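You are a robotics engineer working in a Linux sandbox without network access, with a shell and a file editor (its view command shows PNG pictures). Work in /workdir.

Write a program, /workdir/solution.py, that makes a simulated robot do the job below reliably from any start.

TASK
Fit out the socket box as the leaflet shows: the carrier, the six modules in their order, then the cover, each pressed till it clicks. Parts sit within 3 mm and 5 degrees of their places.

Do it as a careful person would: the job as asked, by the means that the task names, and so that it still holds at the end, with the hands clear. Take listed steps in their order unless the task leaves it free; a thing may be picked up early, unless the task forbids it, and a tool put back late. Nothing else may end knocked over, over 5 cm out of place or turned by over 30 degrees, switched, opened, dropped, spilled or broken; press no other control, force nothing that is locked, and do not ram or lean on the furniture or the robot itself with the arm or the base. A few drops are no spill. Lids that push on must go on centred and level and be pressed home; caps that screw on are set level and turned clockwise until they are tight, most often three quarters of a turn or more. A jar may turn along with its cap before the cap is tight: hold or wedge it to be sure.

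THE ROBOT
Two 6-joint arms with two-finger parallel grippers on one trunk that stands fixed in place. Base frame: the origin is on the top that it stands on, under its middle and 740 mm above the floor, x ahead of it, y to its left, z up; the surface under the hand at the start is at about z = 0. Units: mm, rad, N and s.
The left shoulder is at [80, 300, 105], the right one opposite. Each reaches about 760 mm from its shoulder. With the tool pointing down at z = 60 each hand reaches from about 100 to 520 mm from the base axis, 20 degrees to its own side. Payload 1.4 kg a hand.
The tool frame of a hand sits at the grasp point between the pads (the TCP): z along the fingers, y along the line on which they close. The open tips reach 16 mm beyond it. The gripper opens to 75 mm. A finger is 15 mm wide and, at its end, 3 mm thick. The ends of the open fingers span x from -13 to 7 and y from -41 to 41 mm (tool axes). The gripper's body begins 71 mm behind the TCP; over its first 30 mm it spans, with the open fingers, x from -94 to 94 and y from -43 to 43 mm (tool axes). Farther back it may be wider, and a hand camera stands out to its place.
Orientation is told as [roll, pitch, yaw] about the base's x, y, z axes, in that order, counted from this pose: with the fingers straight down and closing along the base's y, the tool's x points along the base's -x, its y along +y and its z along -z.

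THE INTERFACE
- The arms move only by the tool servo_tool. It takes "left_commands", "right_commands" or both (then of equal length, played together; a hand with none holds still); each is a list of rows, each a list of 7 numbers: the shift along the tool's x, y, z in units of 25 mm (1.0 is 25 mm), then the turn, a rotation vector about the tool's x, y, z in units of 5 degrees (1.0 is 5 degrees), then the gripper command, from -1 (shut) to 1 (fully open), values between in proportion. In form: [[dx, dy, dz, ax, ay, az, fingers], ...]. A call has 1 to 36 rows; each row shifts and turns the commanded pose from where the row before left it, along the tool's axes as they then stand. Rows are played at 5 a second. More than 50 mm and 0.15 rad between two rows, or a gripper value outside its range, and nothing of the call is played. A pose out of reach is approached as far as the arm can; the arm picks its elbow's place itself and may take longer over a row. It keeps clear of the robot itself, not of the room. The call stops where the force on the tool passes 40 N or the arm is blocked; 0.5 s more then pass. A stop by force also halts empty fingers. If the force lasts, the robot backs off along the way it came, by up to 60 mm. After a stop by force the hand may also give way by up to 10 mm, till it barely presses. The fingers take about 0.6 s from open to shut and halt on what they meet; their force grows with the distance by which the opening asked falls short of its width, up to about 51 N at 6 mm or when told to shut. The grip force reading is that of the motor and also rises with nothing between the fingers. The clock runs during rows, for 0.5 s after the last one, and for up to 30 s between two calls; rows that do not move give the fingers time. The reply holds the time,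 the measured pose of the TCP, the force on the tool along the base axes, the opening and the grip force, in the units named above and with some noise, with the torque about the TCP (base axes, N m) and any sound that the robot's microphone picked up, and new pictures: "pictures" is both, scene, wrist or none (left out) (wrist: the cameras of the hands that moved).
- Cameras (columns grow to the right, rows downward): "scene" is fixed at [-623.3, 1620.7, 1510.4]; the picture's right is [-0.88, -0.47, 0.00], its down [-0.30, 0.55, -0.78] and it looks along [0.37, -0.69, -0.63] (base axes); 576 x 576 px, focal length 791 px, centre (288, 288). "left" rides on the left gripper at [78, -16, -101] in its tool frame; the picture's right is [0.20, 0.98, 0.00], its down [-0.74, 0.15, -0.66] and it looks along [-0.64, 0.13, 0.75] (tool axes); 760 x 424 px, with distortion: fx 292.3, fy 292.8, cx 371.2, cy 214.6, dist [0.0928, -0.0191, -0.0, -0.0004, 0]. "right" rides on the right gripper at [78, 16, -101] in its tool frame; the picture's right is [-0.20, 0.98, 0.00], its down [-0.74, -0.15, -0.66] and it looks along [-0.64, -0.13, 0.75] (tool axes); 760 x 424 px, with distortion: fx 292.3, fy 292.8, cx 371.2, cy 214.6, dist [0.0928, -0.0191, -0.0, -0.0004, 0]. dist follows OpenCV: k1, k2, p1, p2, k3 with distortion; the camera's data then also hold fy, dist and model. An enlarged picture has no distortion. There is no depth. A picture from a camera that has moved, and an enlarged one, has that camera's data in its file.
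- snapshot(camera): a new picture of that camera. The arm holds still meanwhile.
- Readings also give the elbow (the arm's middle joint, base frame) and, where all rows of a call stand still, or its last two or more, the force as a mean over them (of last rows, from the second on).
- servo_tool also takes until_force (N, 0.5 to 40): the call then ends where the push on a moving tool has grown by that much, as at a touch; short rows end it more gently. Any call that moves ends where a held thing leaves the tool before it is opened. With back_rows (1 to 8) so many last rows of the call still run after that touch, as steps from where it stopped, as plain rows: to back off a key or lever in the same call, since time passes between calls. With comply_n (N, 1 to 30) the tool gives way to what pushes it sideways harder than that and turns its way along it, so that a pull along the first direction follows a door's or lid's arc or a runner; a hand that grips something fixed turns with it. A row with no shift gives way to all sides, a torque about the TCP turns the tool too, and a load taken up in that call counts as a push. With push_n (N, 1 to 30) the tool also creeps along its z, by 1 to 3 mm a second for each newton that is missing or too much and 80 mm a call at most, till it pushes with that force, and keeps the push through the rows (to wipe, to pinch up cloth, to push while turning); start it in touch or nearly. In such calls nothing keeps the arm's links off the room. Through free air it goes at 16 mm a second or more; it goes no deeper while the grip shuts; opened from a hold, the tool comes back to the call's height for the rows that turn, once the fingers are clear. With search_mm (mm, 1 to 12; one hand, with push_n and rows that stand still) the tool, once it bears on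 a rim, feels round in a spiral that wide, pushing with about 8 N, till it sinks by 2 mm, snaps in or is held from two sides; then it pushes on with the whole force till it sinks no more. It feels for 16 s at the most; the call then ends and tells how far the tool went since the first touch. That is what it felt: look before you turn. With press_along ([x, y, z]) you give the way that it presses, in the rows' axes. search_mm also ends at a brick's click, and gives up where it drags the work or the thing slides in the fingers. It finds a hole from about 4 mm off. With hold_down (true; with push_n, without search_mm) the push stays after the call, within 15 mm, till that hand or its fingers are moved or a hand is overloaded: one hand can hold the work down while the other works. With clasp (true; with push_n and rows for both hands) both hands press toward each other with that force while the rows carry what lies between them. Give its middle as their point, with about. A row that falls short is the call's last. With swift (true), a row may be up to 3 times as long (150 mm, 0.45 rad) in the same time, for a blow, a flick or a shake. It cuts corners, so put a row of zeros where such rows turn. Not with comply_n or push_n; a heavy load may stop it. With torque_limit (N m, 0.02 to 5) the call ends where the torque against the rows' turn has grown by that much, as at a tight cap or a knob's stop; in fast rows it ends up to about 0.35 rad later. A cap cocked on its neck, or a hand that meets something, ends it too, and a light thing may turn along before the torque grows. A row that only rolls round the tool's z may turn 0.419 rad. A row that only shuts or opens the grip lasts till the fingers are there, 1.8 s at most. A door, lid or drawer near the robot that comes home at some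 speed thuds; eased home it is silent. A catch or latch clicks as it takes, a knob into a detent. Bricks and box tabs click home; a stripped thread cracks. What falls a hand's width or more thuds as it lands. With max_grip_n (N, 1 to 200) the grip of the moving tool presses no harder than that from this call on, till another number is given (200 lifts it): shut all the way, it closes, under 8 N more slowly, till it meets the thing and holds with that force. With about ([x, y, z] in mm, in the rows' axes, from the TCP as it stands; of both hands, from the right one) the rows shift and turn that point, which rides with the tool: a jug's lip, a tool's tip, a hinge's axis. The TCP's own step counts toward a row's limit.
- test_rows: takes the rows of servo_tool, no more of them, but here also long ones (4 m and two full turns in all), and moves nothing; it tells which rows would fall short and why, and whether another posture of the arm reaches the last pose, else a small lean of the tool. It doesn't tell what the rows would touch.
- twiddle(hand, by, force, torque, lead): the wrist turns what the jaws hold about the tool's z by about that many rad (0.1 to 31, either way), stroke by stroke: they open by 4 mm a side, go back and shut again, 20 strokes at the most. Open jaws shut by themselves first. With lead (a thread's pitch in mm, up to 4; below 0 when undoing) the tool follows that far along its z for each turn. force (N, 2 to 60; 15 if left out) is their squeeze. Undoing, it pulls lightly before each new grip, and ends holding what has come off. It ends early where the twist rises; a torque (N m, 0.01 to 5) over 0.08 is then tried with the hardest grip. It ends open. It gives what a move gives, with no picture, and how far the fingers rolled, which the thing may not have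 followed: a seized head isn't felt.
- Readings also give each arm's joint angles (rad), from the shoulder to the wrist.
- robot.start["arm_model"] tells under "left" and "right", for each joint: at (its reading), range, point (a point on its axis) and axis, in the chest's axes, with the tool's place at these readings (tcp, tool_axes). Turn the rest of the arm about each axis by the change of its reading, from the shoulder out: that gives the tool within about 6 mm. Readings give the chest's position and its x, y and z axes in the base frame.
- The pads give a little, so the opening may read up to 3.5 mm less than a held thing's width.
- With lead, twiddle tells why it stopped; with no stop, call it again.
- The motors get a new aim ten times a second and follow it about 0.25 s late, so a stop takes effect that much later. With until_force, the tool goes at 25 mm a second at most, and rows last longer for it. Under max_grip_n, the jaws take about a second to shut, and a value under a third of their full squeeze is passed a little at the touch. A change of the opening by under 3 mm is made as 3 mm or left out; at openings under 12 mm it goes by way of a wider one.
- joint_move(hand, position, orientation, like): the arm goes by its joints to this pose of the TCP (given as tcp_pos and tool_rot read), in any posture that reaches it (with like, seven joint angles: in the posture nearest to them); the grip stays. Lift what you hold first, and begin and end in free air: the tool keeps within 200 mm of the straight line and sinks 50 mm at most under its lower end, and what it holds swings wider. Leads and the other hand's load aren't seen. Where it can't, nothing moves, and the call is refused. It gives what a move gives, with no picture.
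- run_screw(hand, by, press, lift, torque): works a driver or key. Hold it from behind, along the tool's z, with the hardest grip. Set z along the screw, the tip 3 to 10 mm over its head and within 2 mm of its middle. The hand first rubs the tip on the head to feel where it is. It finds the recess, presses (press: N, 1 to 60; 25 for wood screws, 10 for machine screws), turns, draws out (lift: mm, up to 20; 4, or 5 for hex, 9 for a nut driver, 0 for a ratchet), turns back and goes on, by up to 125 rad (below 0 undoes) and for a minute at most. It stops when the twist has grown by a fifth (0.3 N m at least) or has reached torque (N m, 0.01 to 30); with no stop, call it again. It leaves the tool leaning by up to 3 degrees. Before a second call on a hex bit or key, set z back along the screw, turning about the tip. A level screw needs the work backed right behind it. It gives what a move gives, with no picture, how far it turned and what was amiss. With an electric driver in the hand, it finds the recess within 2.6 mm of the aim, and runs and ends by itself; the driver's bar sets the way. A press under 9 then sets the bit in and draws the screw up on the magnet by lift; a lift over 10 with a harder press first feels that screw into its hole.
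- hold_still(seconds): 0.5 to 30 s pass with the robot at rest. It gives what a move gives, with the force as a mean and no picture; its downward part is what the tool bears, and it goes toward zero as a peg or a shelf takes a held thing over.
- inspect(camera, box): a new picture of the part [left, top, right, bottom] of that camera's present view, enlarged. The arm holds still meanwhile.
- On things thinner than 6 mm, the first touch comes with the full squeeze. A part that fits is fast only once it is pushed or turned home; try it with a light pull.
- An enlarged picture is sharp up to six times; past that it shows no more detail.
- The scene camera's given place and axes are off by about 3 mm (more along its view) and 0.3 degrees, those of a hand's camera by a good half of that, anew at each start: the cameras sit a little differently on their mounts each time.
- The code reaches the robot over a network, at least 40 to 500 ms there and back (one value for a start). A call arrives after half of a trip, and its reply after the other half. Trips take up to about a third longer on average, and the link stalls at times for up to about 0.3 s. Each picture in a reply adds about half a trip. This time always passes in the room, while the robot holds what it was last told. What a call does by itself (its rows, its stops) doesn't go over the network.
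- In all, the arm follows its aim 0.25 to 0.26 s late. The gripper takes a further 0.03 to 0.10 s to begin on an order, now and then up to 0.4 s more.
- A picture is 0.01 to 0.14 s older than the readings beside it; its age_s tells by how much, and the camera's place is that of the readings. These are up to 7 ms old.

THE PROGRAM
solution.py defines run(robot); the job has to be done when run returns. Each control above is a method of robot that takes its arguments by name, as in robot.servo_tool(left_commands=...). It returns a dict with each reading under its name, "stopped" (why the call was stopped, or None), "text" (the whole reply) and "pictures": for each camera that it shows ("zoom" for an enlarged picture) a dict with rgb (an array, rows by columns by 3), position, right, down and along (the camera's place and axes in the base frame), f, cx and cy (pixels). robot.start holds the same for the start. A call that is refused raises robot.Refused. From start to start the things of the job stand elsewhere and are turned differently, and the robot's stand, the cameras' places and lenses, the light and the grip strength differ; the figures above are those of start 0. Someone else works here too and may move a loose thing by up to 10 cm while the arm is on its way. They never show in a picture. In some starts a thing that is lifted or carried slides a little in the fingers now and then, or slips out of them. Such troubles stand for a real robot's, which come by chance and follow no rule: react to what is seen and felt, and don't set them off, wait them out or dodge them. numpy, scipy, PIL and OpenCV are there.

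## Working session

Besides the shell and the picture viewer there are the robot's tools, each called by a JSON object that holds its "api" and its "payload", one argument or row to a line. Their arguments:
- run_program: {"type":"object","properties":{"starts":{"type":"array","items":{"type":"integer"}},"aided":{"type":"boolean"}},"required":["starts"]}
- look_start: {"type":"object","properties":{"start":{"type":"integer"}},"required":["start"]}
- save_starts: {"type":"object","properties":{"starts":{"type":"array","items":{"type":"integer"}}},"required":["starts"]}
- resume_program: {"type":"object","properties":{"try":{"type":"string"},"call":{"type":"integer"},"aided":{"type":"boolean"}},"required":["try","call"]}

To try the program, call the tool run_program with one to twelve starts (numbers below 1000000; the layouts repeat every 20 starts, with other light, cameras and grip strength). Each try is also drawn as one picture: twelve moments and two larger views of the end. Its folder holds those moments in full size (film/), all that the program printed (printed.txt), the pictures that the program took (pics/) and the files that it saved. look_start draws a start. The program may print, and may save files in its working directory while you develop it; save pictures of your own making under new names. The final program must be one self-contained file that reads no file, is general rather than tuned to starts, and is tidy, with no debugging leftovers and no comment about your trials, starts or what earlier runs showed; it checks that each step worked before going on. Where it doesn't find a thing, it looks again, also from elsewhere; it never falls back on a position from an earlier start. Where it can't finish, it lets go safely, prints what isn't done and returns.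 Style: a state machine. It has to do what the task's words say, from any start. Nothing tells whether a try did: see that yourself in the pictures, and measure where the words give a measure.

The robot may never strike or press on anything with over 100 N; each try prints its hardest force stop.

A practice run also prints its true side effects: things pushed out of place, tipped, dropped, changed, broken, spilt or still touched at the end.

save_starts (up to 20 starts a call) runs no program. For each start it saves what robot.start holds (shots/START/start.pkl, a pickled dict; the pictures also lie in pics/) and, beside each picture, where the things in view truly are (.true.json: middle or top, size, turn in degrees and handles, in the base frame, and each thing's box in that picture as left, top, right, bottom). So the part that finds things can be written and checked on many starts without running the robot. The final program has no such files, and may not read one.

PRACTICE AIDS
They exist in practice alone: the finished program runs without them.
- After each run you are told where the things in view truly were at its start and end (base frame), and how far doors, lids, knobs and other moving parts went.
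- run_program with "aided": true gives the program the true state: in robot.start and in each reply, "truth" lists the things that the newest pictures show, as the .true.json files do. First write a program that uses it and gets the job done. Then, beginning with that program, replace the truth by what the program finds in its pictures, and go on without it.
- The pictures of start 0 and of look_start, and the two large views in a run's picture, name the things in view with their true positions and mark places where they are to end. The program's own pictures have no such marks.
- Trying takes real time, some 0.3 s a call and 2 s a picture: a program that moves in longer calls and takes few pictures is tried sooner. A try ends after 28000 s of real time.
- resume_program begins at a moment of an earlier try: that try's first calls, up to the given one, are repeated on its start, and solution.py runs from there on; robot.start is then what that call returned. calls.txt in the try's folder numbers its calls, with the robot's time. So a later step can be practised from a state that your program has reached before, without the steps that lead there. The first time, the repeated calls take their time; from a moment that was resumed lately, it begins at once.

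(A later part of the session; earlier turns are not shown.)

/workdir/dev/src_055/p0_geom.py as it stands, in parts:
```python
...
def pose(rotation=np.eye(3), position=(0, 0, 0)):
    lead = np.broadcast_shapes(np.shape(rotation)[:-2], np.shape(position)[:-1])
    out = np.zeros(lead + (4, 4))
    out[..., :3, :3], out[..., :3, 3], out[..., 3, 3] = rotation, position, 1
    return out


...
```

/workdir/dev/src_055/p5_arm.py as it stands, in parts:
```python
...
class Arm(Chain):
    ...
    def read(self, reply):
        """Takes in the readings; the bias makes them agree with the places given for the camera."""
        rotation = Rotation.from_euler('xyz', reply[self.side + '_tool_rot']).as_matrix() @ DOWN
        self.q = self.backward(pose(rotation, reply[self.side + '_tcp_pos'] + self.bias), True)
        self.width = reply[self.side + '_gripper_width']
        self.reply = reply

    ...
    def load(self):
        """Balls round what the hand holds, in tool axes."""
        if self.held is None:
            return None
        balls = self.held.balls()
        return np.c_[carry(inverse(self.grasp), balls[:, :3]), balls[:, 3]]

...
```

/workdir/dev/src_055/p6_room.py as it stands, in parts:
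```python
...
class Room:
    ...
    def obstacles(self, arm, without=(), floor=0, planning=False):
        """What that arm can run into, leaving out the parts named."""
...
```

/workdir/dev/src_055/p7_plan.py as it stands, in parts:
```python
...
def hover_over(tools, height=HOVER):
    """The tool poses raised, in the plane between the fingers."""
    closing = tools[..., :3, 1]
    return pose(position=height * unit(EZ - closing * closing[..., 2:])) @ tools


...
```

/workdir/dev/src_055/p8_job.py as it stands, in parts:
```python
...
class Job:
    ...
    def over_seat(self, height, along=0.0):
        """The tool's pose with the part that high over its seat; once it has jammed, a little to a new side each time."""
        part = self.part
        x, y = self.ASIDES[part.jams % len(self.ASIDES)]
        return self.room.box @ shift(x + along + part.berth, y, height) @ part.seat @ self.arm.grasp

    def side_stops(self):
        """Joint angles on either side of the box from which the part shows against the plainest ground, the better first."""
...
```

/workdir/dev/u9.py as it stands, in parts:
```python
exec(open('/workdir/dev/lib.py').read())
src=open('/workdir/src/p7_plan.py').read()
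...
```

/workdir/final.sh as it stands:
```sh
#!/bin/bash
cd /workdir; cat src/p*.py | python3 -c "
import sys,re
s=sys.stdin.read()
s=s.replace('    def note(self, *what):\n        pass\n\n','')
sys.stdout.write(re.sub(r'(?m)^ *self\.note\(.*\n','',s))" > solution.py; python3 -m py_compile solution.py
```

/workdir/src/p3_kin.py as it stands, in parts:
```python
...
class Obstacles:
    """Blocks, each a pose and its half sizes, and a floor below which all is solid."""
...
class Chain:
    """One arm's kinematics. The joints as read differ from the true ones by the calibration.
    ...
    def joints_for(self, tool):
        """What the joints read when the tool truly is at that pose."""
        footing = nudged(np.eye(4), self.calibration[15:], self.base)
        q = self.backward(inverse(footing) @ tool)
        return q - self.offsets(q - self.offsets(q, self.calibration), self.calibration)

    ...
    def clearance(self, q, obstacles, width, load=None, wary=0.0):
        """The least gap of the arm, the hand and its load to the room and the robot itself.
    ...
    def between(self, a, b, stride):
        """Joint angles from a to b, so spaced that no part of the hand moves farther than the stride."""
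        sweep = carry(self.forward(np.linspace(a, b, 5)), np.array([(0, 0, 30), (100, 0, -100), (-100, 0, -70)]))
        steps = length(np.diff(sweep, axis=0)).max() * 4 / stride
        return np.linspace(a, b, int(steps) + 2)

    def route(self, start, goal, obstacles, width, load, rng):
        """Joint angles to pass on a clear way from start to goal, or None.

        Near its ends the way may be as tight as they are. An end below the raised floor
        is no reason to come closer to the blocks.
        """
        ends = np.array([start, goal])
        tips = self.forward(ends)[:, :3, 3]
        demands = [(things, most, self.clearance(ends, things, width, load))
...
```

```bash
cd /workdir; sed -n 330,640p src/p8_job.py; cat src/p9*.py; cat dev/hooks.py | head -80
```

```text
    def recheck(self):
        """Takes a closer look at the parts that did not show as expected; one that keeps doing so is sought elsewhere."""
        for part in self.room.loose:
            if part.in_doubt:
                part.doubts += 1
                if part.doubts % 4 == 0:
                    part.shunned = [part.middle]
                self.study(part, [] if part.shunned else [part.pose])
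        return self.choose

    def pick(self):
        """Comes over the part, looks, goes down, grips and lifts."""
        arm, part, grasps = self.arm, self.part, self.plan.grasps
        width = grasps.widths[self.choice]
        part.failed_grasps.append(part.pose @ grasps.poses[self.choice])
        self.travel(arm, arm.joints_for(hover_over(part.pose @ grasps.poses[self.choice])))
        arm.set_fingers(min(width + FINGER_ROOM, FULL_OPEN))
        self.watch(arm, part)
        goal, costs = part.pose @ grasps.poses[self.choice], self.plan.choices()
        if not self.close_by(arm, hover_over(goal), 20) or not costs[self.arms.index(arm), self.choice] < costs.min() + 8:
            return self.choose
        arm.line(hover_over(goal, 30))
        arm.line(hover_over(goal, 18))
        self.watch(arm, part)
        goal = part.pose @ grasps.poses[self.choice]
        if not self.close_by(arm, hover_over(goal, 18), 8):
            arm.line(hover_over(arm.tool, 27))
            return self.choose
        arm.line(hover_over(goal, 13))
        arm.settle(hover_over(goal, 13), PAD, 25, 1.2)
        arm.line(goal, 6)
        arm.settle(goal, PAD, 25, 1.2)
        miss = carry(goal, PAD) - carry(arm.tool, PAD)
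        self.note('down', miss)
        if length(miss) > 4:
            raise Interrupted(f'the fingers did not get round the {part.name}')
        arm.set_fingers(0)
        self.note('grip', arm.width, width)
        if not max(width - 5, 0.5) < arm.width < width + 2.5:
            part.in_doubt = True
            raise Interrupted(f'the fingers did not close on the {part.name}')
        part.lifted, part.doubts, self.jams_in_hold = True, 0, 0
        arm.held, arm.held_width, arm.grasp = part, arm.width, inverse(part.pose) @ arm.tool
        arm.line(hover_over(arm.tool))
        self.check_hold(arm)
        part.failed_grasps.clear()
        return self.carry

    @staticmethod
    def close_by(arm, goal, reach):
        way = step_between(arm.tool, goal)
        return length(way[:3]) < reach and length(way[3:]) < reach * DEG

    def carry(self):
        """Decides between taking the part to its seat and setting it down for a better grasp."""
        arm, part = self.arm, self.part
        twins = np.array([arm.grasp, HALF_TURN @ arm.grasp])
        costs = self.plan.seat_costs(arm, twins, np.full(2, arm.width))
        upright = arm.grasp[2, 2] < -np.cos(38 * DEG) and abs(arm.grasp[1, 1]) > 0.9
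        central = (np.abs(carry(arm.grasp, PAD)[:2]) < (Grasps.OFF_CENTRE if part.frame else 0.45 * part.shape.half[0], 10)).all()
        seating = costs.min() + 2 * self.jams_in_hold if upright and central and part is self.room.next_part else np.inf
        if seating > self.plan.setting_down:
            cost, self.place = self.plan.best_place(arm, arm.grasp, arm.width)
            self.note('carry', seating, cost)
            if cost < seating:
                return self.set_down
        if seating == np.inf:
            raise Interrupted(f'there is no place for the {part.name}')
        arm.grasp = twins[costs.argmin()]
        return self.approach

    def set_down(self):
        """Sets the part down, lets go and sees how it stands."""
        arm, part = self.arm, self.part
        self.travel(arm, arm.joints_for(hover_over(self.place @ arm.grasp)))
        self.check_hold(arm)
        goal = self.place @ arm.grasp
        arm.line(hover_over(goal, 8))
        arm.line(hover_over(goal, -1), 4)
        arm.relax()
        part.pose, part.moves = arm.tool @ inverse(arm.grasp), part.moves + 1
        self.let_go(arm, HOVER, 45 if part.frame and part.pose[2, 2] < 0.9 else 0)
        self.watch(arm, part)
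        return self.choose

    @staticmethod
    def let_go(arm, rise, retreat=0):
        arm.held = None
        arm.set_fingers(min(arm.held_width + FINGER_ROOM + 2, FULL_OPEN))
        if retreat:
            arm.line(arm.tool @ shift(z=-retreat))
        arm.line(hover_over(arm.tool, rise))

    def over_seat(self, height, along=0.0):
        """The tool's pose with the part that high over its seat; once it has jammed, a little to a new side each time."""
        part = self.part
        x, y = self.ASIDES[part.jams % len(self.ASIDES)]
        return self.room.box @ shift(x + along + part.berth, y, height) @ part.seat @ self.arm.grasp

    def side_stops(self):
        """Joint angles on either side of the box from which the part shows against the plainest ground, the better first."""
        arm, part, room, stops = self.arm, self.part, self.room, []
        obstacles, clutter = room.obstacles(arm, planning=True), Obstacles(room.standing_blocks(), -1000)
        corners = carry(inverse(arm.grasp), part.shape.corners)
        behind = np.linspace(corners, 2 * corners - arm.mount[:3, 3], 6).reshape(-1, 3)
        for side in (1, -1):
            offsets = np.array(list(product((0, -50, 50), side * np.array([70, 90, 115]), (15, 45))))
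            tools = pose(position=offsets @ room.box[:3, :3].T) @ self.over_seat(part.entry)
            joints = arm.joints_for(tools)
            fine = np.nonzero(arm.slack(joints) > 0.03)[0]
            fine = fine[arm.clearance(joints[fine], obstacles, arm.width, arm.load) > 15]
            if len(fine):
                plain = np.minimum(clutter.gaps(carry(tools[fine], behind)), 10).mean(1)
                merits = 20 * plain * (not part.frame) - length(offsets[fine])
                stops.append((merits.max(), joints[fine[merits.argmax()]]))
        return [joints for _, joints in sorted(stops, key=lambda stop: -stop[0])]

    def approach(self):
        """From beside the box, sees where its ends are and how the part sits in the fingers."""
        arm, part = self.arm, self.part
        stops = self.side_stops()[:2 if part.frame else 1]
        for k, goal in enumerate(stops):
            self.travel(arm, goal)
            self.watch_box(arm, 0.4 if k else 2)
        self.check_hold(arm)
        self.along = 0.2 if part.frame and stops else 2
        return self.steer

    def steer(self):
        """Brings the part just over its place, till a look shows it lined up."""
        arm, part = self.arm, self.part
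        self.travel(arm, arm.joints_for(self.over_seat(part.entry)))
        for k, height in enumerate([part.entry - 3] + [part.mouth + 2.5] * 7):
            self.watch_box(arm, self.along)
            if part.frame and k < 3:
                self.check_hold(arm, 0.1)
            foot = part.shape.corners[::2]
            miss = carry(inverse(self.over_seat(height) @ inverse(arm.grasp)) @ arm.tool @ inverse(arm.grasp), foot) - foot
            self.note('over', np.abs(miss).max(0))
            if k > 1 and np.abs(miss[:, :2]).max() < 0.6 + 0.05 * k and abs(miss[:, 2].mean()) < 2.5:
                break
            goal = self.over_seat(height)
            if length(step_between(arm.tool, goal)[:3]) > 2.5:
                arm.line(goal, 6)
            arm.settle(goal, carry(inverse(arm.grasp), np.zeros(3)), part.shape.half[0], 0.7 if k else 1.5)
        return self.lower

    def lower(self):
        """Lowers the part into its place, easing it off its neighbour's cap; if it stays too high, lifts it again."""
        arm, part = self.arm, self.part
        arm.clicked, self.taps = False, 0
        arm.line(self.over_seat(0), 4)
        self.note('lowered', arm.clicked)
        for along in 2.0, 4.0:
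            if not arm.clicked and part.snug < self.height_over_seat() < part.mouth - 6:
                arm.push(8, PAD, arm.joints_for(self.over_seat(0, along)))
                self.note('pushed', 'eased', along, arm.clicked)
        if not arm.clicked and self.height_over_seat() > part.snug + min(part.jams, 4):
            self.withdraw()
        return self.press

    def withdraw(self):
        self.part.jams += 1
        self.jams_in_hold += 1
        self.arm.line(hover_over(self.arm.tool, self.part.entry - self.height_over_seat()), 6)
        raise Interrupted(f'the {self.part.name} did not go in')

    def height_over_seat(self):
        return step_between(self.room.box @ self.part.seat, self.arm.tool @ inverse(self.arm.grasp))[2]

    def bear_down(self, tool):
        """Presses ever harder from that pose of the tool, till the part clicks."""
        arm = self.arm
        try:
            for force in (8, 14, 20, 26, 32):
                if not arm.clicked:
                    arm.push(force, PAD, arm.joints_for(tool))
                    self.note('pushed', force, arm.clicked)
            arm.relax()
        except Interrupted as reason:
            if not arm.clicked:
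                print(f'The press ended early: {reason}.')

    def press(self):
        """Presses the part home through the grip, and lets go."""
        self.bear_down(self.over_seat(0))
        self.note('lowered', self.arm.clicked)
        if not self.arm.clicked and self.height_over_seat() > 5:
            self.withdraw()
        self.part.pose, self.part.fitted = self.room.box @ self.part.seat, self.arm.clicked
        self.let_go(self.arm, 35)
        return self.verify

    def verify(self):
        """A part that has clicked is fitted. Any other is looked at, and pressed again or taken up anew."""
        arm, part = self.arm, self.part
        part.fitted = arm.clicked
        if not part.fitted:
            self.watch_box(arm, covered=part)
            self.watch(arm, part, range(0, int(part.mouth), 4))
            miss = step_between(self.room.box @ part.seat, part.pose)
            self.note('verify', miss)
            if length(miss[:2]) < 3.5 and miss[2] < 10 and length(miss[3:]) < 5 * DEG and self.taps < 2:
                return self.tap
        arm.line(hover_over(arm.tool, 20))
        return self.choose

    def tap(self):
        """Presses on the part with the fingertips: in a socket's bowl, on the carrier's middle rib, else on the rims."""
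        arm, part = self.arm, self.part
        self.taps += 1
        top, opening = ((BOWL_FLOOR, 0) if part.socket else (CAP_TOP, 34) if not part.frame else
                        (CARRIER_TOP, 20) if part.paint == 'dark' else (COVER_TOP, 50))
        rotation = self.over_seat(0)[:3, :3]
        goal = pose(rotation, carry(self.room.box @ part.seat, top * EZ) - rotation @ (1, 0, TIP))
        above = 16 if part.socket else 7
        arm.line(hover_over(goal, above + 8))
        arm.set_fingers(opening)
        arm.line(hover_over(goal, above), 6)
        arm.settle(hover_over(goal, above), PAD, 25, 1.0)
        arm.line(goal, 4)
        self.bear_down(goal)
        part.pose, part.fitted = self.room.box @ part.seat, arm.clicked
        arm.line(hover_over(goal, above + 15))
        arm.set_fingers(min(arm.held_width + FINGER_ROOM, FULL_OPEN))
        return self.verify

    def recover(self):
        """Frees the hands after a setback."""
        for arm in self.arms:
            self.free_hand(arm)
        return self.choose if self.first_views else self.survey

    @staticmethod
    def free_hand(arm):
        """Notes a part that has slipped out, lets go of a grip that did not take, and raises the hand."""
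        if arm.held and arm.emptied:
            arm.held.pose, arm.held = None, None
        if arm.held is None and arm.opening == 0 and arm.width > 0.5:
            arm.set_fingers(min(arm.width + FINGER_ROOM, FULL_OPEN))
        if arm.tool[2, 3] < 115:
            with suppress(Interrupted):
                arm.line(hover_over(arm.tool, min(45, 125 - arm.tool[2, 3])))

    def finish(self):
        """Sets down what is still held, takes the hands away and tells what is left to do."""
        for arm in self.arms:
            for step in (self.free_hand, self.put_away, self.park):
                try:
                    step(arm)
                except Interrupted as reason:
                    print(f'The {arm.side} arm could not clear away: {reason}.')
        left = [part.name for part in self.room.parts if not part.fitted]
        print('Not fitted: ' + ', '.join(left) + '.' if left else 'All parts are fitted.')

    def put_away(self, arm):
        if arm.held:
            self.arm, self.part = arm, arm.held
            self.place = Plan(self.room, arm.held).best_place(arm, arm.grasp, arm.width)[1]
            if self.place is None:
                raise Interrupted(f'there is no place for the {arm.held.name}')
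            self.set_down()


MOST_STEPS, MOST_SETBACKS, MOST_SEARCHES = 400, 35, 5


def run(robot):
    job, setbacks = Job(robot), 0
    state = job.survey
    for _ in range(MOST_STEPS):
        try:
            state = state()
        except (Interrupted, np.linalg.LinAlgError) as reason:
            print(f'Setback in {state.__name__}: {reason}.')
            setbacks += 1
            state = job.recover
        if state is None or setbacks > MOST_SETBACKS or job.searches >= MOST_SEARCHES:
            break
    job.finish()
import pickle as _pk,time as _tm,re as _re,copy as _cp
np.set_printoptions(precision=1,suppress=True,linewidth=190)
cv2.setNumThreads(1)
K6=np.array([1,1,1,57.3,57.3,57.3]);LOG=[];_T0=_tm.process_time();TR={};NC=[0];PL=[]
def tilt_of(T):return np.arccos(np.clip(T[2,2],-1,1))
def say(*a):print(f'[{NC[0]} {_tm.process_time()-_T0:.0f}]',*a,file=_LF,flush=True)
_LF=open('log.txt','w')
def tname(n):return n.split()[-1] if n in('socket box','socket strip leaflet') else n.split()[1]+'board' if 'board' in n else n.split()[0]
def ttruth(r):return {tname(t['name']):t for t in r.get('truth') or []}
def keep(**k):LOG.append(k)
class Spy:
    def __init__(s,r):s.r=r;s.start=r.start;s.Refused=r.Refused;TR.update(ttruth(r.start))
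    def __getattr__(s,n):
        if n[0]=='_':raise AttributeError(n)
        def call(**k):
            try:o=getattr(s.r,n)(**k)
            except s.Refused as e:say('REFUSED',n,e);raise
            NC[0]+=1;TR.update(ttruth(o))
            extra=[l for l in o['text'].split('\n') if not _re.match(r'(stops so far|time|left_|right_|chest|(left|right) joints allow)',l)]
            if 'leant' in o['text']:print(NC[0],'LEANT',' | '.join(extra)[:100])
            if n in('servo_tool','joint_move') and (extra or o['stopped']) or n=='test_rows' and 'short' in o['text']:say('TEXT',o['stopped'],' | '.join(extra)[:300])
            return o
        return call
def packview(v):
    d=dict(v.__dict__);d['screens']=[];d['arm']=v.arm and v.arm.side;d['image']=cv2.imencode('.jpg',np.clip(v.image,0,255).round().astype(np.uint8),[1,97,cv2.IMWRITE_JPEG_SAMPLING_FACTOR,cv2.IMWRITE_JPEG_SAMPLING_FACTOR_444])[1]
    for k in('blocked','behind_fingers'):
        if d.get(k) is not None:d[k]=cv2.imencode('.png',d[k])[1]
    return d
def vs(part,P):
    t=TR.get(part.name.split()[0])
    return f"{carry(P,part.shape.centre)-t['centre']} tilt {tilt_of(P)/DEG:.0f}/{t['tilt']} yaw {(yaw_of(P)/DEG-t['yaw']+90)%180-90:.0f}" if t and P is not None else ''
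def report(job):
    room=job.room
    for n,P,c in[('box',room.box,np.array([0,0,29.])),('leaflet',room.leaflet,np.array([0,0,133.]))]+[('moduleboard' if s.half[0]<120 else 'coverboard',P,s.centre) for P,s in room.boards]:
        t=TR.get(n)
        if t:say(n,carry(P,c)-t['centre'],f'yaw {(yaw_of(P)/DEG-t["yaw"]+180)%360-180:.1f}')
    say('missing',[p.name for p in room.parts if p.pose is None])
    for a in job.arms:say(a.side,a.calibration[:6]/DEG,a.calibration[9:15]*K6,a.calibration[15:]*K6)
def _note(job,tag,*w):
    arm=job.arm;room=job.room
    off=lambda:step_between(room.box@job.part.seat,arm.tool@inverse(arm.grasp))*K6
    if tag in('study','watch','hold','box'):
        part,m,P,views,guess=w[:5]
        keep(tag=tag,n=NC[0],part=part.name,m=m,P=P,guess=guess,views=[packview(v) for v in views],tool=arm and arm.tool,fitted=[p.fitted for p in room.parts],box=room.box,truth=dict(TR),width=arm and arm.width)
        if P is None:return say(tag,part.name,'no view')
        d=step_between(guess,P,part.shape.centre if tag!='box' else part.seat[:3,3]+26*EZ)*K6
        say(tag,part.name.split()[0],f'{m:.2f}',*[f'{x:.2f}' for x in w[5:]],d if tag!='study' else '',vs(part,P) if tag in('study','watch') else f'inhand {carry(inverse(arm.tool)@P,part.shape.centre)} {(inverse(arm.tool)@P)[1,:3]*57.3}' if tag=='hold' else '')
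    elif tag=='sight':
        if not w[0]:say('BADSIGHT',w[1].view.arm.side,f'{w[1].edges:.2f} {w[1].seen:.2f}');keep(tag='box',n=NC[0],part='carrier',m=w[1].edges,P=w[1].pose,guess=room.box,views=[packview(w[1].view)],fitted=[0]*8,truth=dict(TR))
    elif tag=='survey':keep(tag=tag,views=[packview(v) for v in w[0]],truth=dict(TR),parts=[p.pose for p in room.parts],box=room.box,leaflet=room.leaflet,cal=[a.calibration for a in job.arms]);report(job)
    elif tag=='choice':g=job.plan.grasps.poses[job.choice];say('CHOICE',job.part.name,arm.side,f'cost {w[0]:.1f} lean {np.arccos(-g[2,2])/DEG:.0f} tool tilt {np.arccos(-(job.part.pose@g)[2,2])/DEG:.0f} seat',job.plan.seating[job.arms.index(arm),job.choice] if len(job.plan.grasps.poses)==len(job.plan.grasps.seats) else ('NIP',carry(g,PAD)))
    elif tag in('over','lowered','pushed'):say(tag,*w,off() if arm.held else '','F',arm.reply[arm.side+'_wrist_force'],'w',arm.width)
    elif tag=='verify':say(tag,w[0]*K6,*w[1:])
    else:say(tag,*w)
Job.note=_note
_fp=Job.find_parts
def _find_parts(job,views):
    if job.first_views:keep(tag='search',n=NC[0],views=[packview(v) for v in views],truth=dict(TR),parts=[p.pose for p in job.room.parts],fitted=[p.fitted for p in job.room.parts],box=job.room.box)
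    _fp(job,views)
Job.find_parts=_find_parts
def dump():_pk.dump(LOG,open('log.pkl','wb'))
def checkpoint(job,name):
    r=job.robot;job.robot=None;fv=job.first_views;job.first_views=1
    for a in job.arms:a.robot=None;a.reply={k:v for k,v in a.reply.items() if k!='pictures'};a.lens.image=None
    _pk.dump((job,name,NC[0],TR,r.start['pictures']['scene']),open(f'ck{NC[0]}.pkl','wb'));job.robot=r;job.first_views=fv
    for a in job.arms:a.robot=r
def restore(robot,path):
    job,name,NC[0],tr,scene=_pk.load(open(path,'rb'));TR.update(tr);job.robot=robot
    robot.start=dict(robot.start,pictures={'scene':scene})
    for a in job.arms:a.robot=robot
    return job,getattr(job,name)
def tr(job,part=None):
    job.robot.snapshot(camera=job.arm.side);t=TR[(part or job.part).name.split()[0]];b=TR['box']
    d=turns(2,-b['yaw']*DEG)@(np.array(t['centre'])-b['centre']);say('  TRUE',d[:2],t['foot_top_z'],'tilt',t['tilt'],'yaw',(t['yaw']-b['yaw']+90)%180-90,'box',b['centre'],b['yaw'])
def judge(job):
    for cam in('scene',):job.robot.snapshot(camera=cam)
    if 'box' not in TR:return
    b=TR['box'];out=[]
    for p in job.room.parts:
        t=TR[p.name.split()[0]];d=turns(2,-b['yaw']*DEG)@(np.array(t['centre'])-b['centre'])-p.seat[:3,3]
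```

```bash
cd /workdir; cat > dev/t_route.py <<'E'
exec(open('/workdir/dev/lib.py').read())
import re
old=open(glob.glob('/workdir/dev/src_055/p3*.py')[0]).read()
src=old[old.index('    def route('):]
ns=dict(globals());exec('class O:\n'+src,ns);oldroute=ns['O'].route
n=0;lost=0;tt=[0,0]
for f in sorted(glob.glob('/workdir/runs/05[2-5]*/ck*.pkl')+glob.glob('/workdir/runs/046*/ck*.pkl'))[int(sys.argv[1])::2]:
    job,name=pickle.load(open(f,'rb'))[:2]
    arm=job.arm
    if name=='pick':goals=[arm.joints_for(hover_over(job.part.pose@job.plan.grasps.poses[job.choice]))]
    elif name=='set_down':goals=[arm.joints_for(hover_over(job.place@arm.grasp))]
    elif name=='approach':goals=job.side_stops()[:1]+[arm.joints_for(job.over_seat(job.part.entry))]
    else:continue
    q=arm.q
    for g in goals:
        ob=job.room.obstacles(arm,floor=45,planning=True);w=max(arm.width,arm.opening);out=[]
        for k,fn in enumerate((oldroute,Chain.route)):
            t=time.process_time();r=fn(arm,q,g,ob,w,arm.load,np.random.default_rng(0));tt[k]+=time.process_time()-t
            if r is None:out.append(None);continue
            pts=[q]+r;path=np.vstack([arm.between(a,b,8) for a,b in zip(pts,pts[1:])])
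            out.append(round(float(arm.clearance(path,Obstacles(ob.blocks,0),w,arm.load).min()),1))
        n+=1
        if out[0]!=out[1]:print(f[14:],name,out,arm.clearance(np.array([q,g]),Obstacles(ob.blocks,0),w,arm.load))
        q=g
print(n,tt)
E
grep -n "checkpoint(" dev/hooks.py dev/x*.py | head -5; (timeout 250 python3 dev/t_route.py 0 > /tmp/r0.txt 2>&1 & timeout 250 python3 dev/t_route.py 1 > /tmp/r1.txt 2>&1; wait); tail -n 25 /tmp/r0.txt /tmp/r1.txt; python3 dev/unused.py
```

```text
dev/hooks.py:62:def checkpoint(job,name):
dev/hooks.py:90:            if job.first_views:checkpoint(job,state.__name__)
==> /tmp/r0.txt <==
055_start157/ck193.pkl set_down [-7.8, 14.3] [14.27 37.  ]
055_start157/ck269.pkl set_down [-19.4, 18.1] [18.05 35.84]
134 [3.303755979000004, 3.984541388999999]

==> /tmp/r1.txt <==
046_start9/ck675.pkl set_down [-8.7, 12.5] [12.53 35.72]
129 [1.7032406989999977, 2.2317564400000034]
unused import copy
unused const PL
unused local loop k
unused local run state
long lines [(2342, 138), (2353, 140), (2355, 166), (2359, 228), (2365, 168), (2368, 188), (2378, 211), (2381, 261), (2383, 225), (2384, 204), (2385, 341), (2392, 197), (2408, 180), (2416, 136), (2443, 145)]
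```

```bash
cd /workdir; ./final.sh; python3 dev/unused.py; wc -l solution.py; grep -n "note\|truth\|open(\|pickle" solution.py | head; cp solution.py dev/final_056.py; rm -rf dev/src_056; cp -r src dev/src_056; md5sum solution.py; diff <(cat dev/final_044.py) solution.py | grep -c '^[<>]'; diff dev/final_044.py solution.py | grep '^>' | head -230
```

```text
long lines []
2319 solution.py
1868:        """Looks closely at these places from two sides, till one surely shows the part; notes its likeliest pose, if any."""
98523663c56ed798453c08583e2e7b5b  solution.py
243
>         s.paint('dark', (x,), (-12, 0, 12), (flange, CARRIER_TOP))
>     s.paint('dark', np.linspace(-90, 90, 10), (-22.5, 22.5), (0,))
>     s.paint('white', np.linspace(-95, 95, 10), (-28.5, 28.5), (0,))
>     s.paint('white', (-102.5, 102.5), (-14, 0, 14), (0,))
>         """Joint angles to pass on a clear way from start to goal, or None.
>         Near its ends the way may be as tight as they are. An end below the raised floor
>         is no reason to come closer to the blocks.
>         """
>         ends = np.array([start, goal])
>         tips = self.forward(ends)[:, :3, 3]
>         demands = [(things, most, self.clearance(ends, things, width, load))
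>                    for things, most in ((obstacles, np.inf), (Obstacles(obstacles.blocks, 0), 4))]
> 
>         def is_clear(a, b, wanted):
>             return all((self.clearance(path, things, width, load)
>                         >= np.minimum(min(wanted, most), (at_ends - 2 + 0.12 * away).min(1))).all()
>                        for things, most, at_ends in demands)
>             if is_clear(start, goal, wanted):
>                 if is_clear(start, head, wanted):
>                         if is_clear(head, via, wanted):
>                 if is_clear(tail, goal, wanted):
>                         if is_clear(via, tail, wanted):
> def seek_frame(view, shape, placed):
>     """Seeks a frame that may lean, stand on its edge or lie upside down, and at any height."""
>     eye, middle, fits = view.camera[:3, 3], carry(placed, shape.centre), []
>     rolls = (0, 20, -20, 40, -40, 60, -60, 90, -90, 140, -140, 160, -160, 180)
>     yaws, pitches, rolls = np.array(list(product(range(-9, 10, 3), range(-16, 17, 8), rolls))).T * DEG
>     rotations = turns(2, yaw_of(placed) + yaws) @ turns(1, pitches) @ turns(0, rolls)
>     for height in (10, 30, 55):
>         centre = eye + (middle - eye) * (eye[2] - height) / (eye[2] - middle[2])
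>         for start in slide(view, shape, about_middle(shape, centre, rotations), 45, 2.0, 5):
>             fits.append(Fit(view, shape, start, (20, 20, 15, 0.2, 0.15, 0.1), (7, 5, 4, 3, 2, 1.5, 1, 0.5)))
>     return sorted(fits, key=lambda fit: -fit.score)
> 
> 
> def recognise(views, part, guess, possible):
>     """How well a loose part fits enlarged views of its place (0 to 1), and its pose, which has to be a possible one."""
>     shape, starts, tumbled = part.shape, [], part.frame and part.lifted
> 
>     def weighed(start):
>         placed = fused([seek_near(view, shape, start, 8, 0, (6, 6, 6, 0.1, 0.1, 0.1)) for view in views])
>         merit = np.mean([Fit(view, shape, placed, np.repeat([1.5, 0.01], 3), (2, 1.3, 0.8, 0.6)).score for view in views])
>         return merit * possible(placed), placed
> 
>             starts += [seek_near(view, shape, guess @ shift(along), 20, 4 * DEG, (20, 20, 10, 0.2, 0.1, 0.1))
>                        for along in (0, -36, 36, -72, 72)]
>             starts += seek_module(view, part, carry(guess, shape.centre), 25)[:4]
>         starts += seek_frame(view, shape, guess)[:4] if tumbled else []
>     found = sorted((weighed(start.pose) for start in starts), key=lambda entry: -entry[0])
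>     for rank in (2, 1, 0, 0) if tumbled else ():
>         rolled = [nudged(found[rank][1], np.r_[0, 0, 0, roll * DEG * EX], shape.centre) for roll in (15, -15, 165, 180, 195)]
>         found = sorted(found + [weighed(weighed(start)[1]) for start in rolled], key=lambda entry: -entry[0])
>     (merit, placed), part.pin_evidence = found[0], 0
>     def emptied(self):
>         """Whether the fingers have closed beyond the width at which they took hold."""
>         return self.width < max(self.held_width - 6, 0.4 * self.held_width)
> 
>     @property
>     def has_room_for(self, part, placed):
>         """False where a frame would be sunk in the table or the box."""
>         inside = self.over_box(part, placed) and carry(placed, part.shape.centre)[2] < RIM - 3
>         return not part.frame or not inside and carry(placed, part.shape.corners)[:, 2].min() > -8
> 
>         index = np.nonzero((tools[:, 2, 2] < (-0.3 if self.part.frame else -0.45)) & (length(tools[:, :3, 3] - arm.base) < 700))[0]
>         """A plan that takes the part in some poor way, only to move it to where it can be held better."""
>         plan, grasps, rng = copy(self), copy(self.grasps), np.random.default_rng(self.part.moves)
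>         nips = self.wall_nips if self.part.frame else self.edge_nips
>         grasps.poses, grasps.widths, grasps.drawbacks = nips(rng)
>         plan.grasps = grasps
>         picks = plan.picks()
>         plan.onward = np.full(picks.shape, np.inf)
>         for index in np.argsort(picks + rng.uniform(0, 8, picks.shape), axis=None)[:min(30, np.isfinite(picks).sum())]:
>             side, k = np.unravel_index(index, picks.shape)
>             plan.onward[side, k] = self.setting_down + self.best_place(self.room.arms[side], grasps.poses[k], grasps.widths[k])[0]
>         return plan
> 
>     def edge_nips(self, rng):
>         """Grasps near a module's edges: their poses, widths and drawbacks."""
>         grasps, shape = self.grasps, self.part.shape
>         return pads[fine] @ shift(*-PAD), grasps.widths[index[fine]], grasps.drawbacks[index[fine]] + 30 / depths[fine]
> 
>     def wall_nips(self, rng):
>         """Grasps on one wall of a frame, by its sides or its faces: their poses, widths and drawbacks.
> 
>         The best are those from which the frame can be set flat, then those that can stand it on its edge.
>         """
>         shape, n = self.part.shape, 12000
>         walls, faces = shape.solid[rng.integers(4, size=n)], rng.choice([0, 0, 0, 0, 1, -1], n)
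>         ends = walls[:, 3] < walls[:, 4]
>         widths = 2 * np.where(faces, shape.half[2], np.where(ends, walls[:, 3], walls[:, 4]))
>         pads = walls[:, :3] + rng.uniform(-1, 1, (n, 3)) * np.maximum(walls[:, 3:] - 10, 0)
>         pads -= 3 * np.sign(walls[:, :3]) * np.abs(faces)[:, None]
>         pads[:, 2] = np.where(faces, shape.half[2], rng.uniform(5, 2 * shape.half[2] - 4, n))
>         sides = turns(2, np.pi * (rng.integers(2, size=n) + ends / 2)) @ turns(0, faces * np.pi / 2)
>         poses = pose(sides @ turns(1, rng.uniform(-np.pi, np.pi, n)) @ DOWN, pads) @ shift(*-PAD)
>         poses, widths, pads = (column[(self.part.pose @ poses)[:, 2, 2] < -0.45] for column in (poses, widths, pads))
>         hands = np.array([self.room.arms[0].hand_balls(width + FINGER_ROOM) for width in widths])
>         own = Obstacles([(self.part.pose @ shift(*block[:3]), block[3:]) for block in shape.solid], -1000)
>         gaps = np.min([(own.gaps(hands[..., :3] @ np.swapaxes(at[:, :3, :3], 1, 2) + at[:, None, :3, 3]) - hands[..., 3]).min(1)
>                        for at in (hover_over(self.part.pose @ poses, height) for height in (0, 7, 20))], axis=0)
>         pitches, rolls = np.arcsin(np.abs(poses[:, 0, 2])) / DEG, np.arctan2(np.abs(poses[:, 1, 2]), -poses[:, 2, 2]) / DEG
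>         unrighted = 0.8 * np.maximum(pitches - 25, 0) + 0.25 * np.maximum(rolls - 40, 0) + 25 * ramp(rolls, 137, 152)
>         fine = gaps > 1.5
>         return poses[fine], widths[fine], (4 / gaps[fine]) ** 2 + (np.abs(pads[:, 0]) / 25 + unrighted)[fine]
>             room[length(spots[:, :2] - chosen[-1][:2]) < (24 if part.frame else 48)] = 0
>     def releases(self):
>         """The tilts (degrees) and heights at which the part may be let go, each after its drawback, the gentlest first.
> 
>         A frame that is tilted past its edge falls on its face, so it may as well be laid there.
>         """
>         ways = [(self.ASKEW * min((tilt / 10) ** 2, 6 + abs(tilt) / 10), tilt, 0) for tilt in (*range(-180, 180, 10), 5, -5)]
>         if self.part.frame:
>             ways = [(drawback + 10 * (abs(tilt) > 60) + 20 * (abs(tilt) > 90) + height / 2, tilt, height)
>                     for (drawback, tilt, _), height in product(ways, (0, 12, 25)) if abs(tilt) <= 90 or not height]
>             ways.append((65, 180, 0))
>         return sorted(ways)
> 
>     def best_place(self, arm, grasp, width):
>         """Where that arm can set the part down from that grasp: the cost, and the part's pose when it is let go."""
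>         part, best = self.part, (np.inf, None)
>         axis, outline = EX if part.frame else grasp[:3, 1], np.vstack(part.shape.hulls(np.eye(4)))
>         variety = np.random.default_rng(part.moves).uniform(0, 6, len(self.places)) * (part.moves > 1 and part.frame)
>         for (drawback, tilt, height), twin in product(self.releases() if len(self.places) else (), (np.eye(4), HALF_TURN)):
>             onward = self.setting_down + drawback + np.minimum(self.from_place, 1000) + variety
>             if onward.min() > best[0]:
>                 break
>             poses = self.places @ twin @ nudged(np.eye(4), np.r_[0, 0, 0, axis * tilt * DEG], part.shape.centre)
>             sunk = carry(self.places, outline)[..., 2].min(1) - carry(poses, outline)[..., 2].min(1)
>             poses[:, 2, 3] += height + sunk if abs(tilt) > 10 or part.frame else abs(tilt) * 0.15
>             costs = self.strain(arm, poses @ grasp, np.full(len(poses), width)) + onward
>             if costs.min() < best[0]:
>                 best = costs.min(), poses[costs.argmin()]
>         return best
>     def study(self, part, guesses):
>         """Looks closely at these places from two sides, till one surely shows the part; notes its likeliest pose, if any."""
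>         room, shape, best = self.room, part.shape, (0.42, None)
>         for guess in guesses:
>             middle, views = carry(guess, shape.centre), []
>             for arm in sorted(self.arms, key=lambda arm: length(arm.base - middle)):
>                 for goal in [] if views or arm.held else self.viewpoints(arm, shape, guess, 2, 190, 400):
>                     self.travel(arm, goal)
>                     views.append(arm.look_at(middle + (carry(guess, shape.corners) - middle) * (1.2 if part.frame else 1.7)))
>             merit, placed = recognise(views, part, guess, lambda at: room.has_room_for(part, at)) if views else (0, None)
>             if merit > best[0] and (not room.over_box(part, placed) or part.lifted and merit > 0.5):
>                 best = merit, placed
>                 if merit > 0.55 or not (part.frame and part.lifted):
>                     break
>         part.pose, part.in_doubt = best[1], False
>             if max((fit.score for fit in fits), default=0) < 0.45:
>                 self.study(part, [part.pose])
>             self.study(part, islice((guess for guess in guesses if part.lifted or not room.over_box(part, guess)), 6))
>         if arm.emptied:
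>         if costs.min() > 40:
>                 self.study(part, [] if part.shunned else [part.pose])
>         if not max(width - 5, 0.5) < arm.width < width + 2.5:
>         central = (np.abs(carry(arm.grasp, PAD)[:2]) < (Grasps.OFF_CENTRE if part.frame else 0.45 * part.shape.half[0], 10)).all()
>             cost, self.place = self.plan.best_place(arm, arm.grasp, arm.width)
>         self.let_go(arm, HOVER, 45 if part.frame and part.pose[2, 2] < 0.9 else 0)
>     @staticmethod
>     def let_go(arm, rise, retreat=0):
>         if retreat:
>             arm.line(arm.tool @ shift(z=-retreat))
>         if arm.held and arm.emptied:
>         if arm.held is None and arm.opening == 0 and arm.width > 0.5:
>             self.place = Plan(self.room, arm.held).best_place(arm, arm.grasp, arm.width)[1]
> MOST_STEPS, MOST_SETBACKS, MOST_SEARCHES = 400, 35, 5
```

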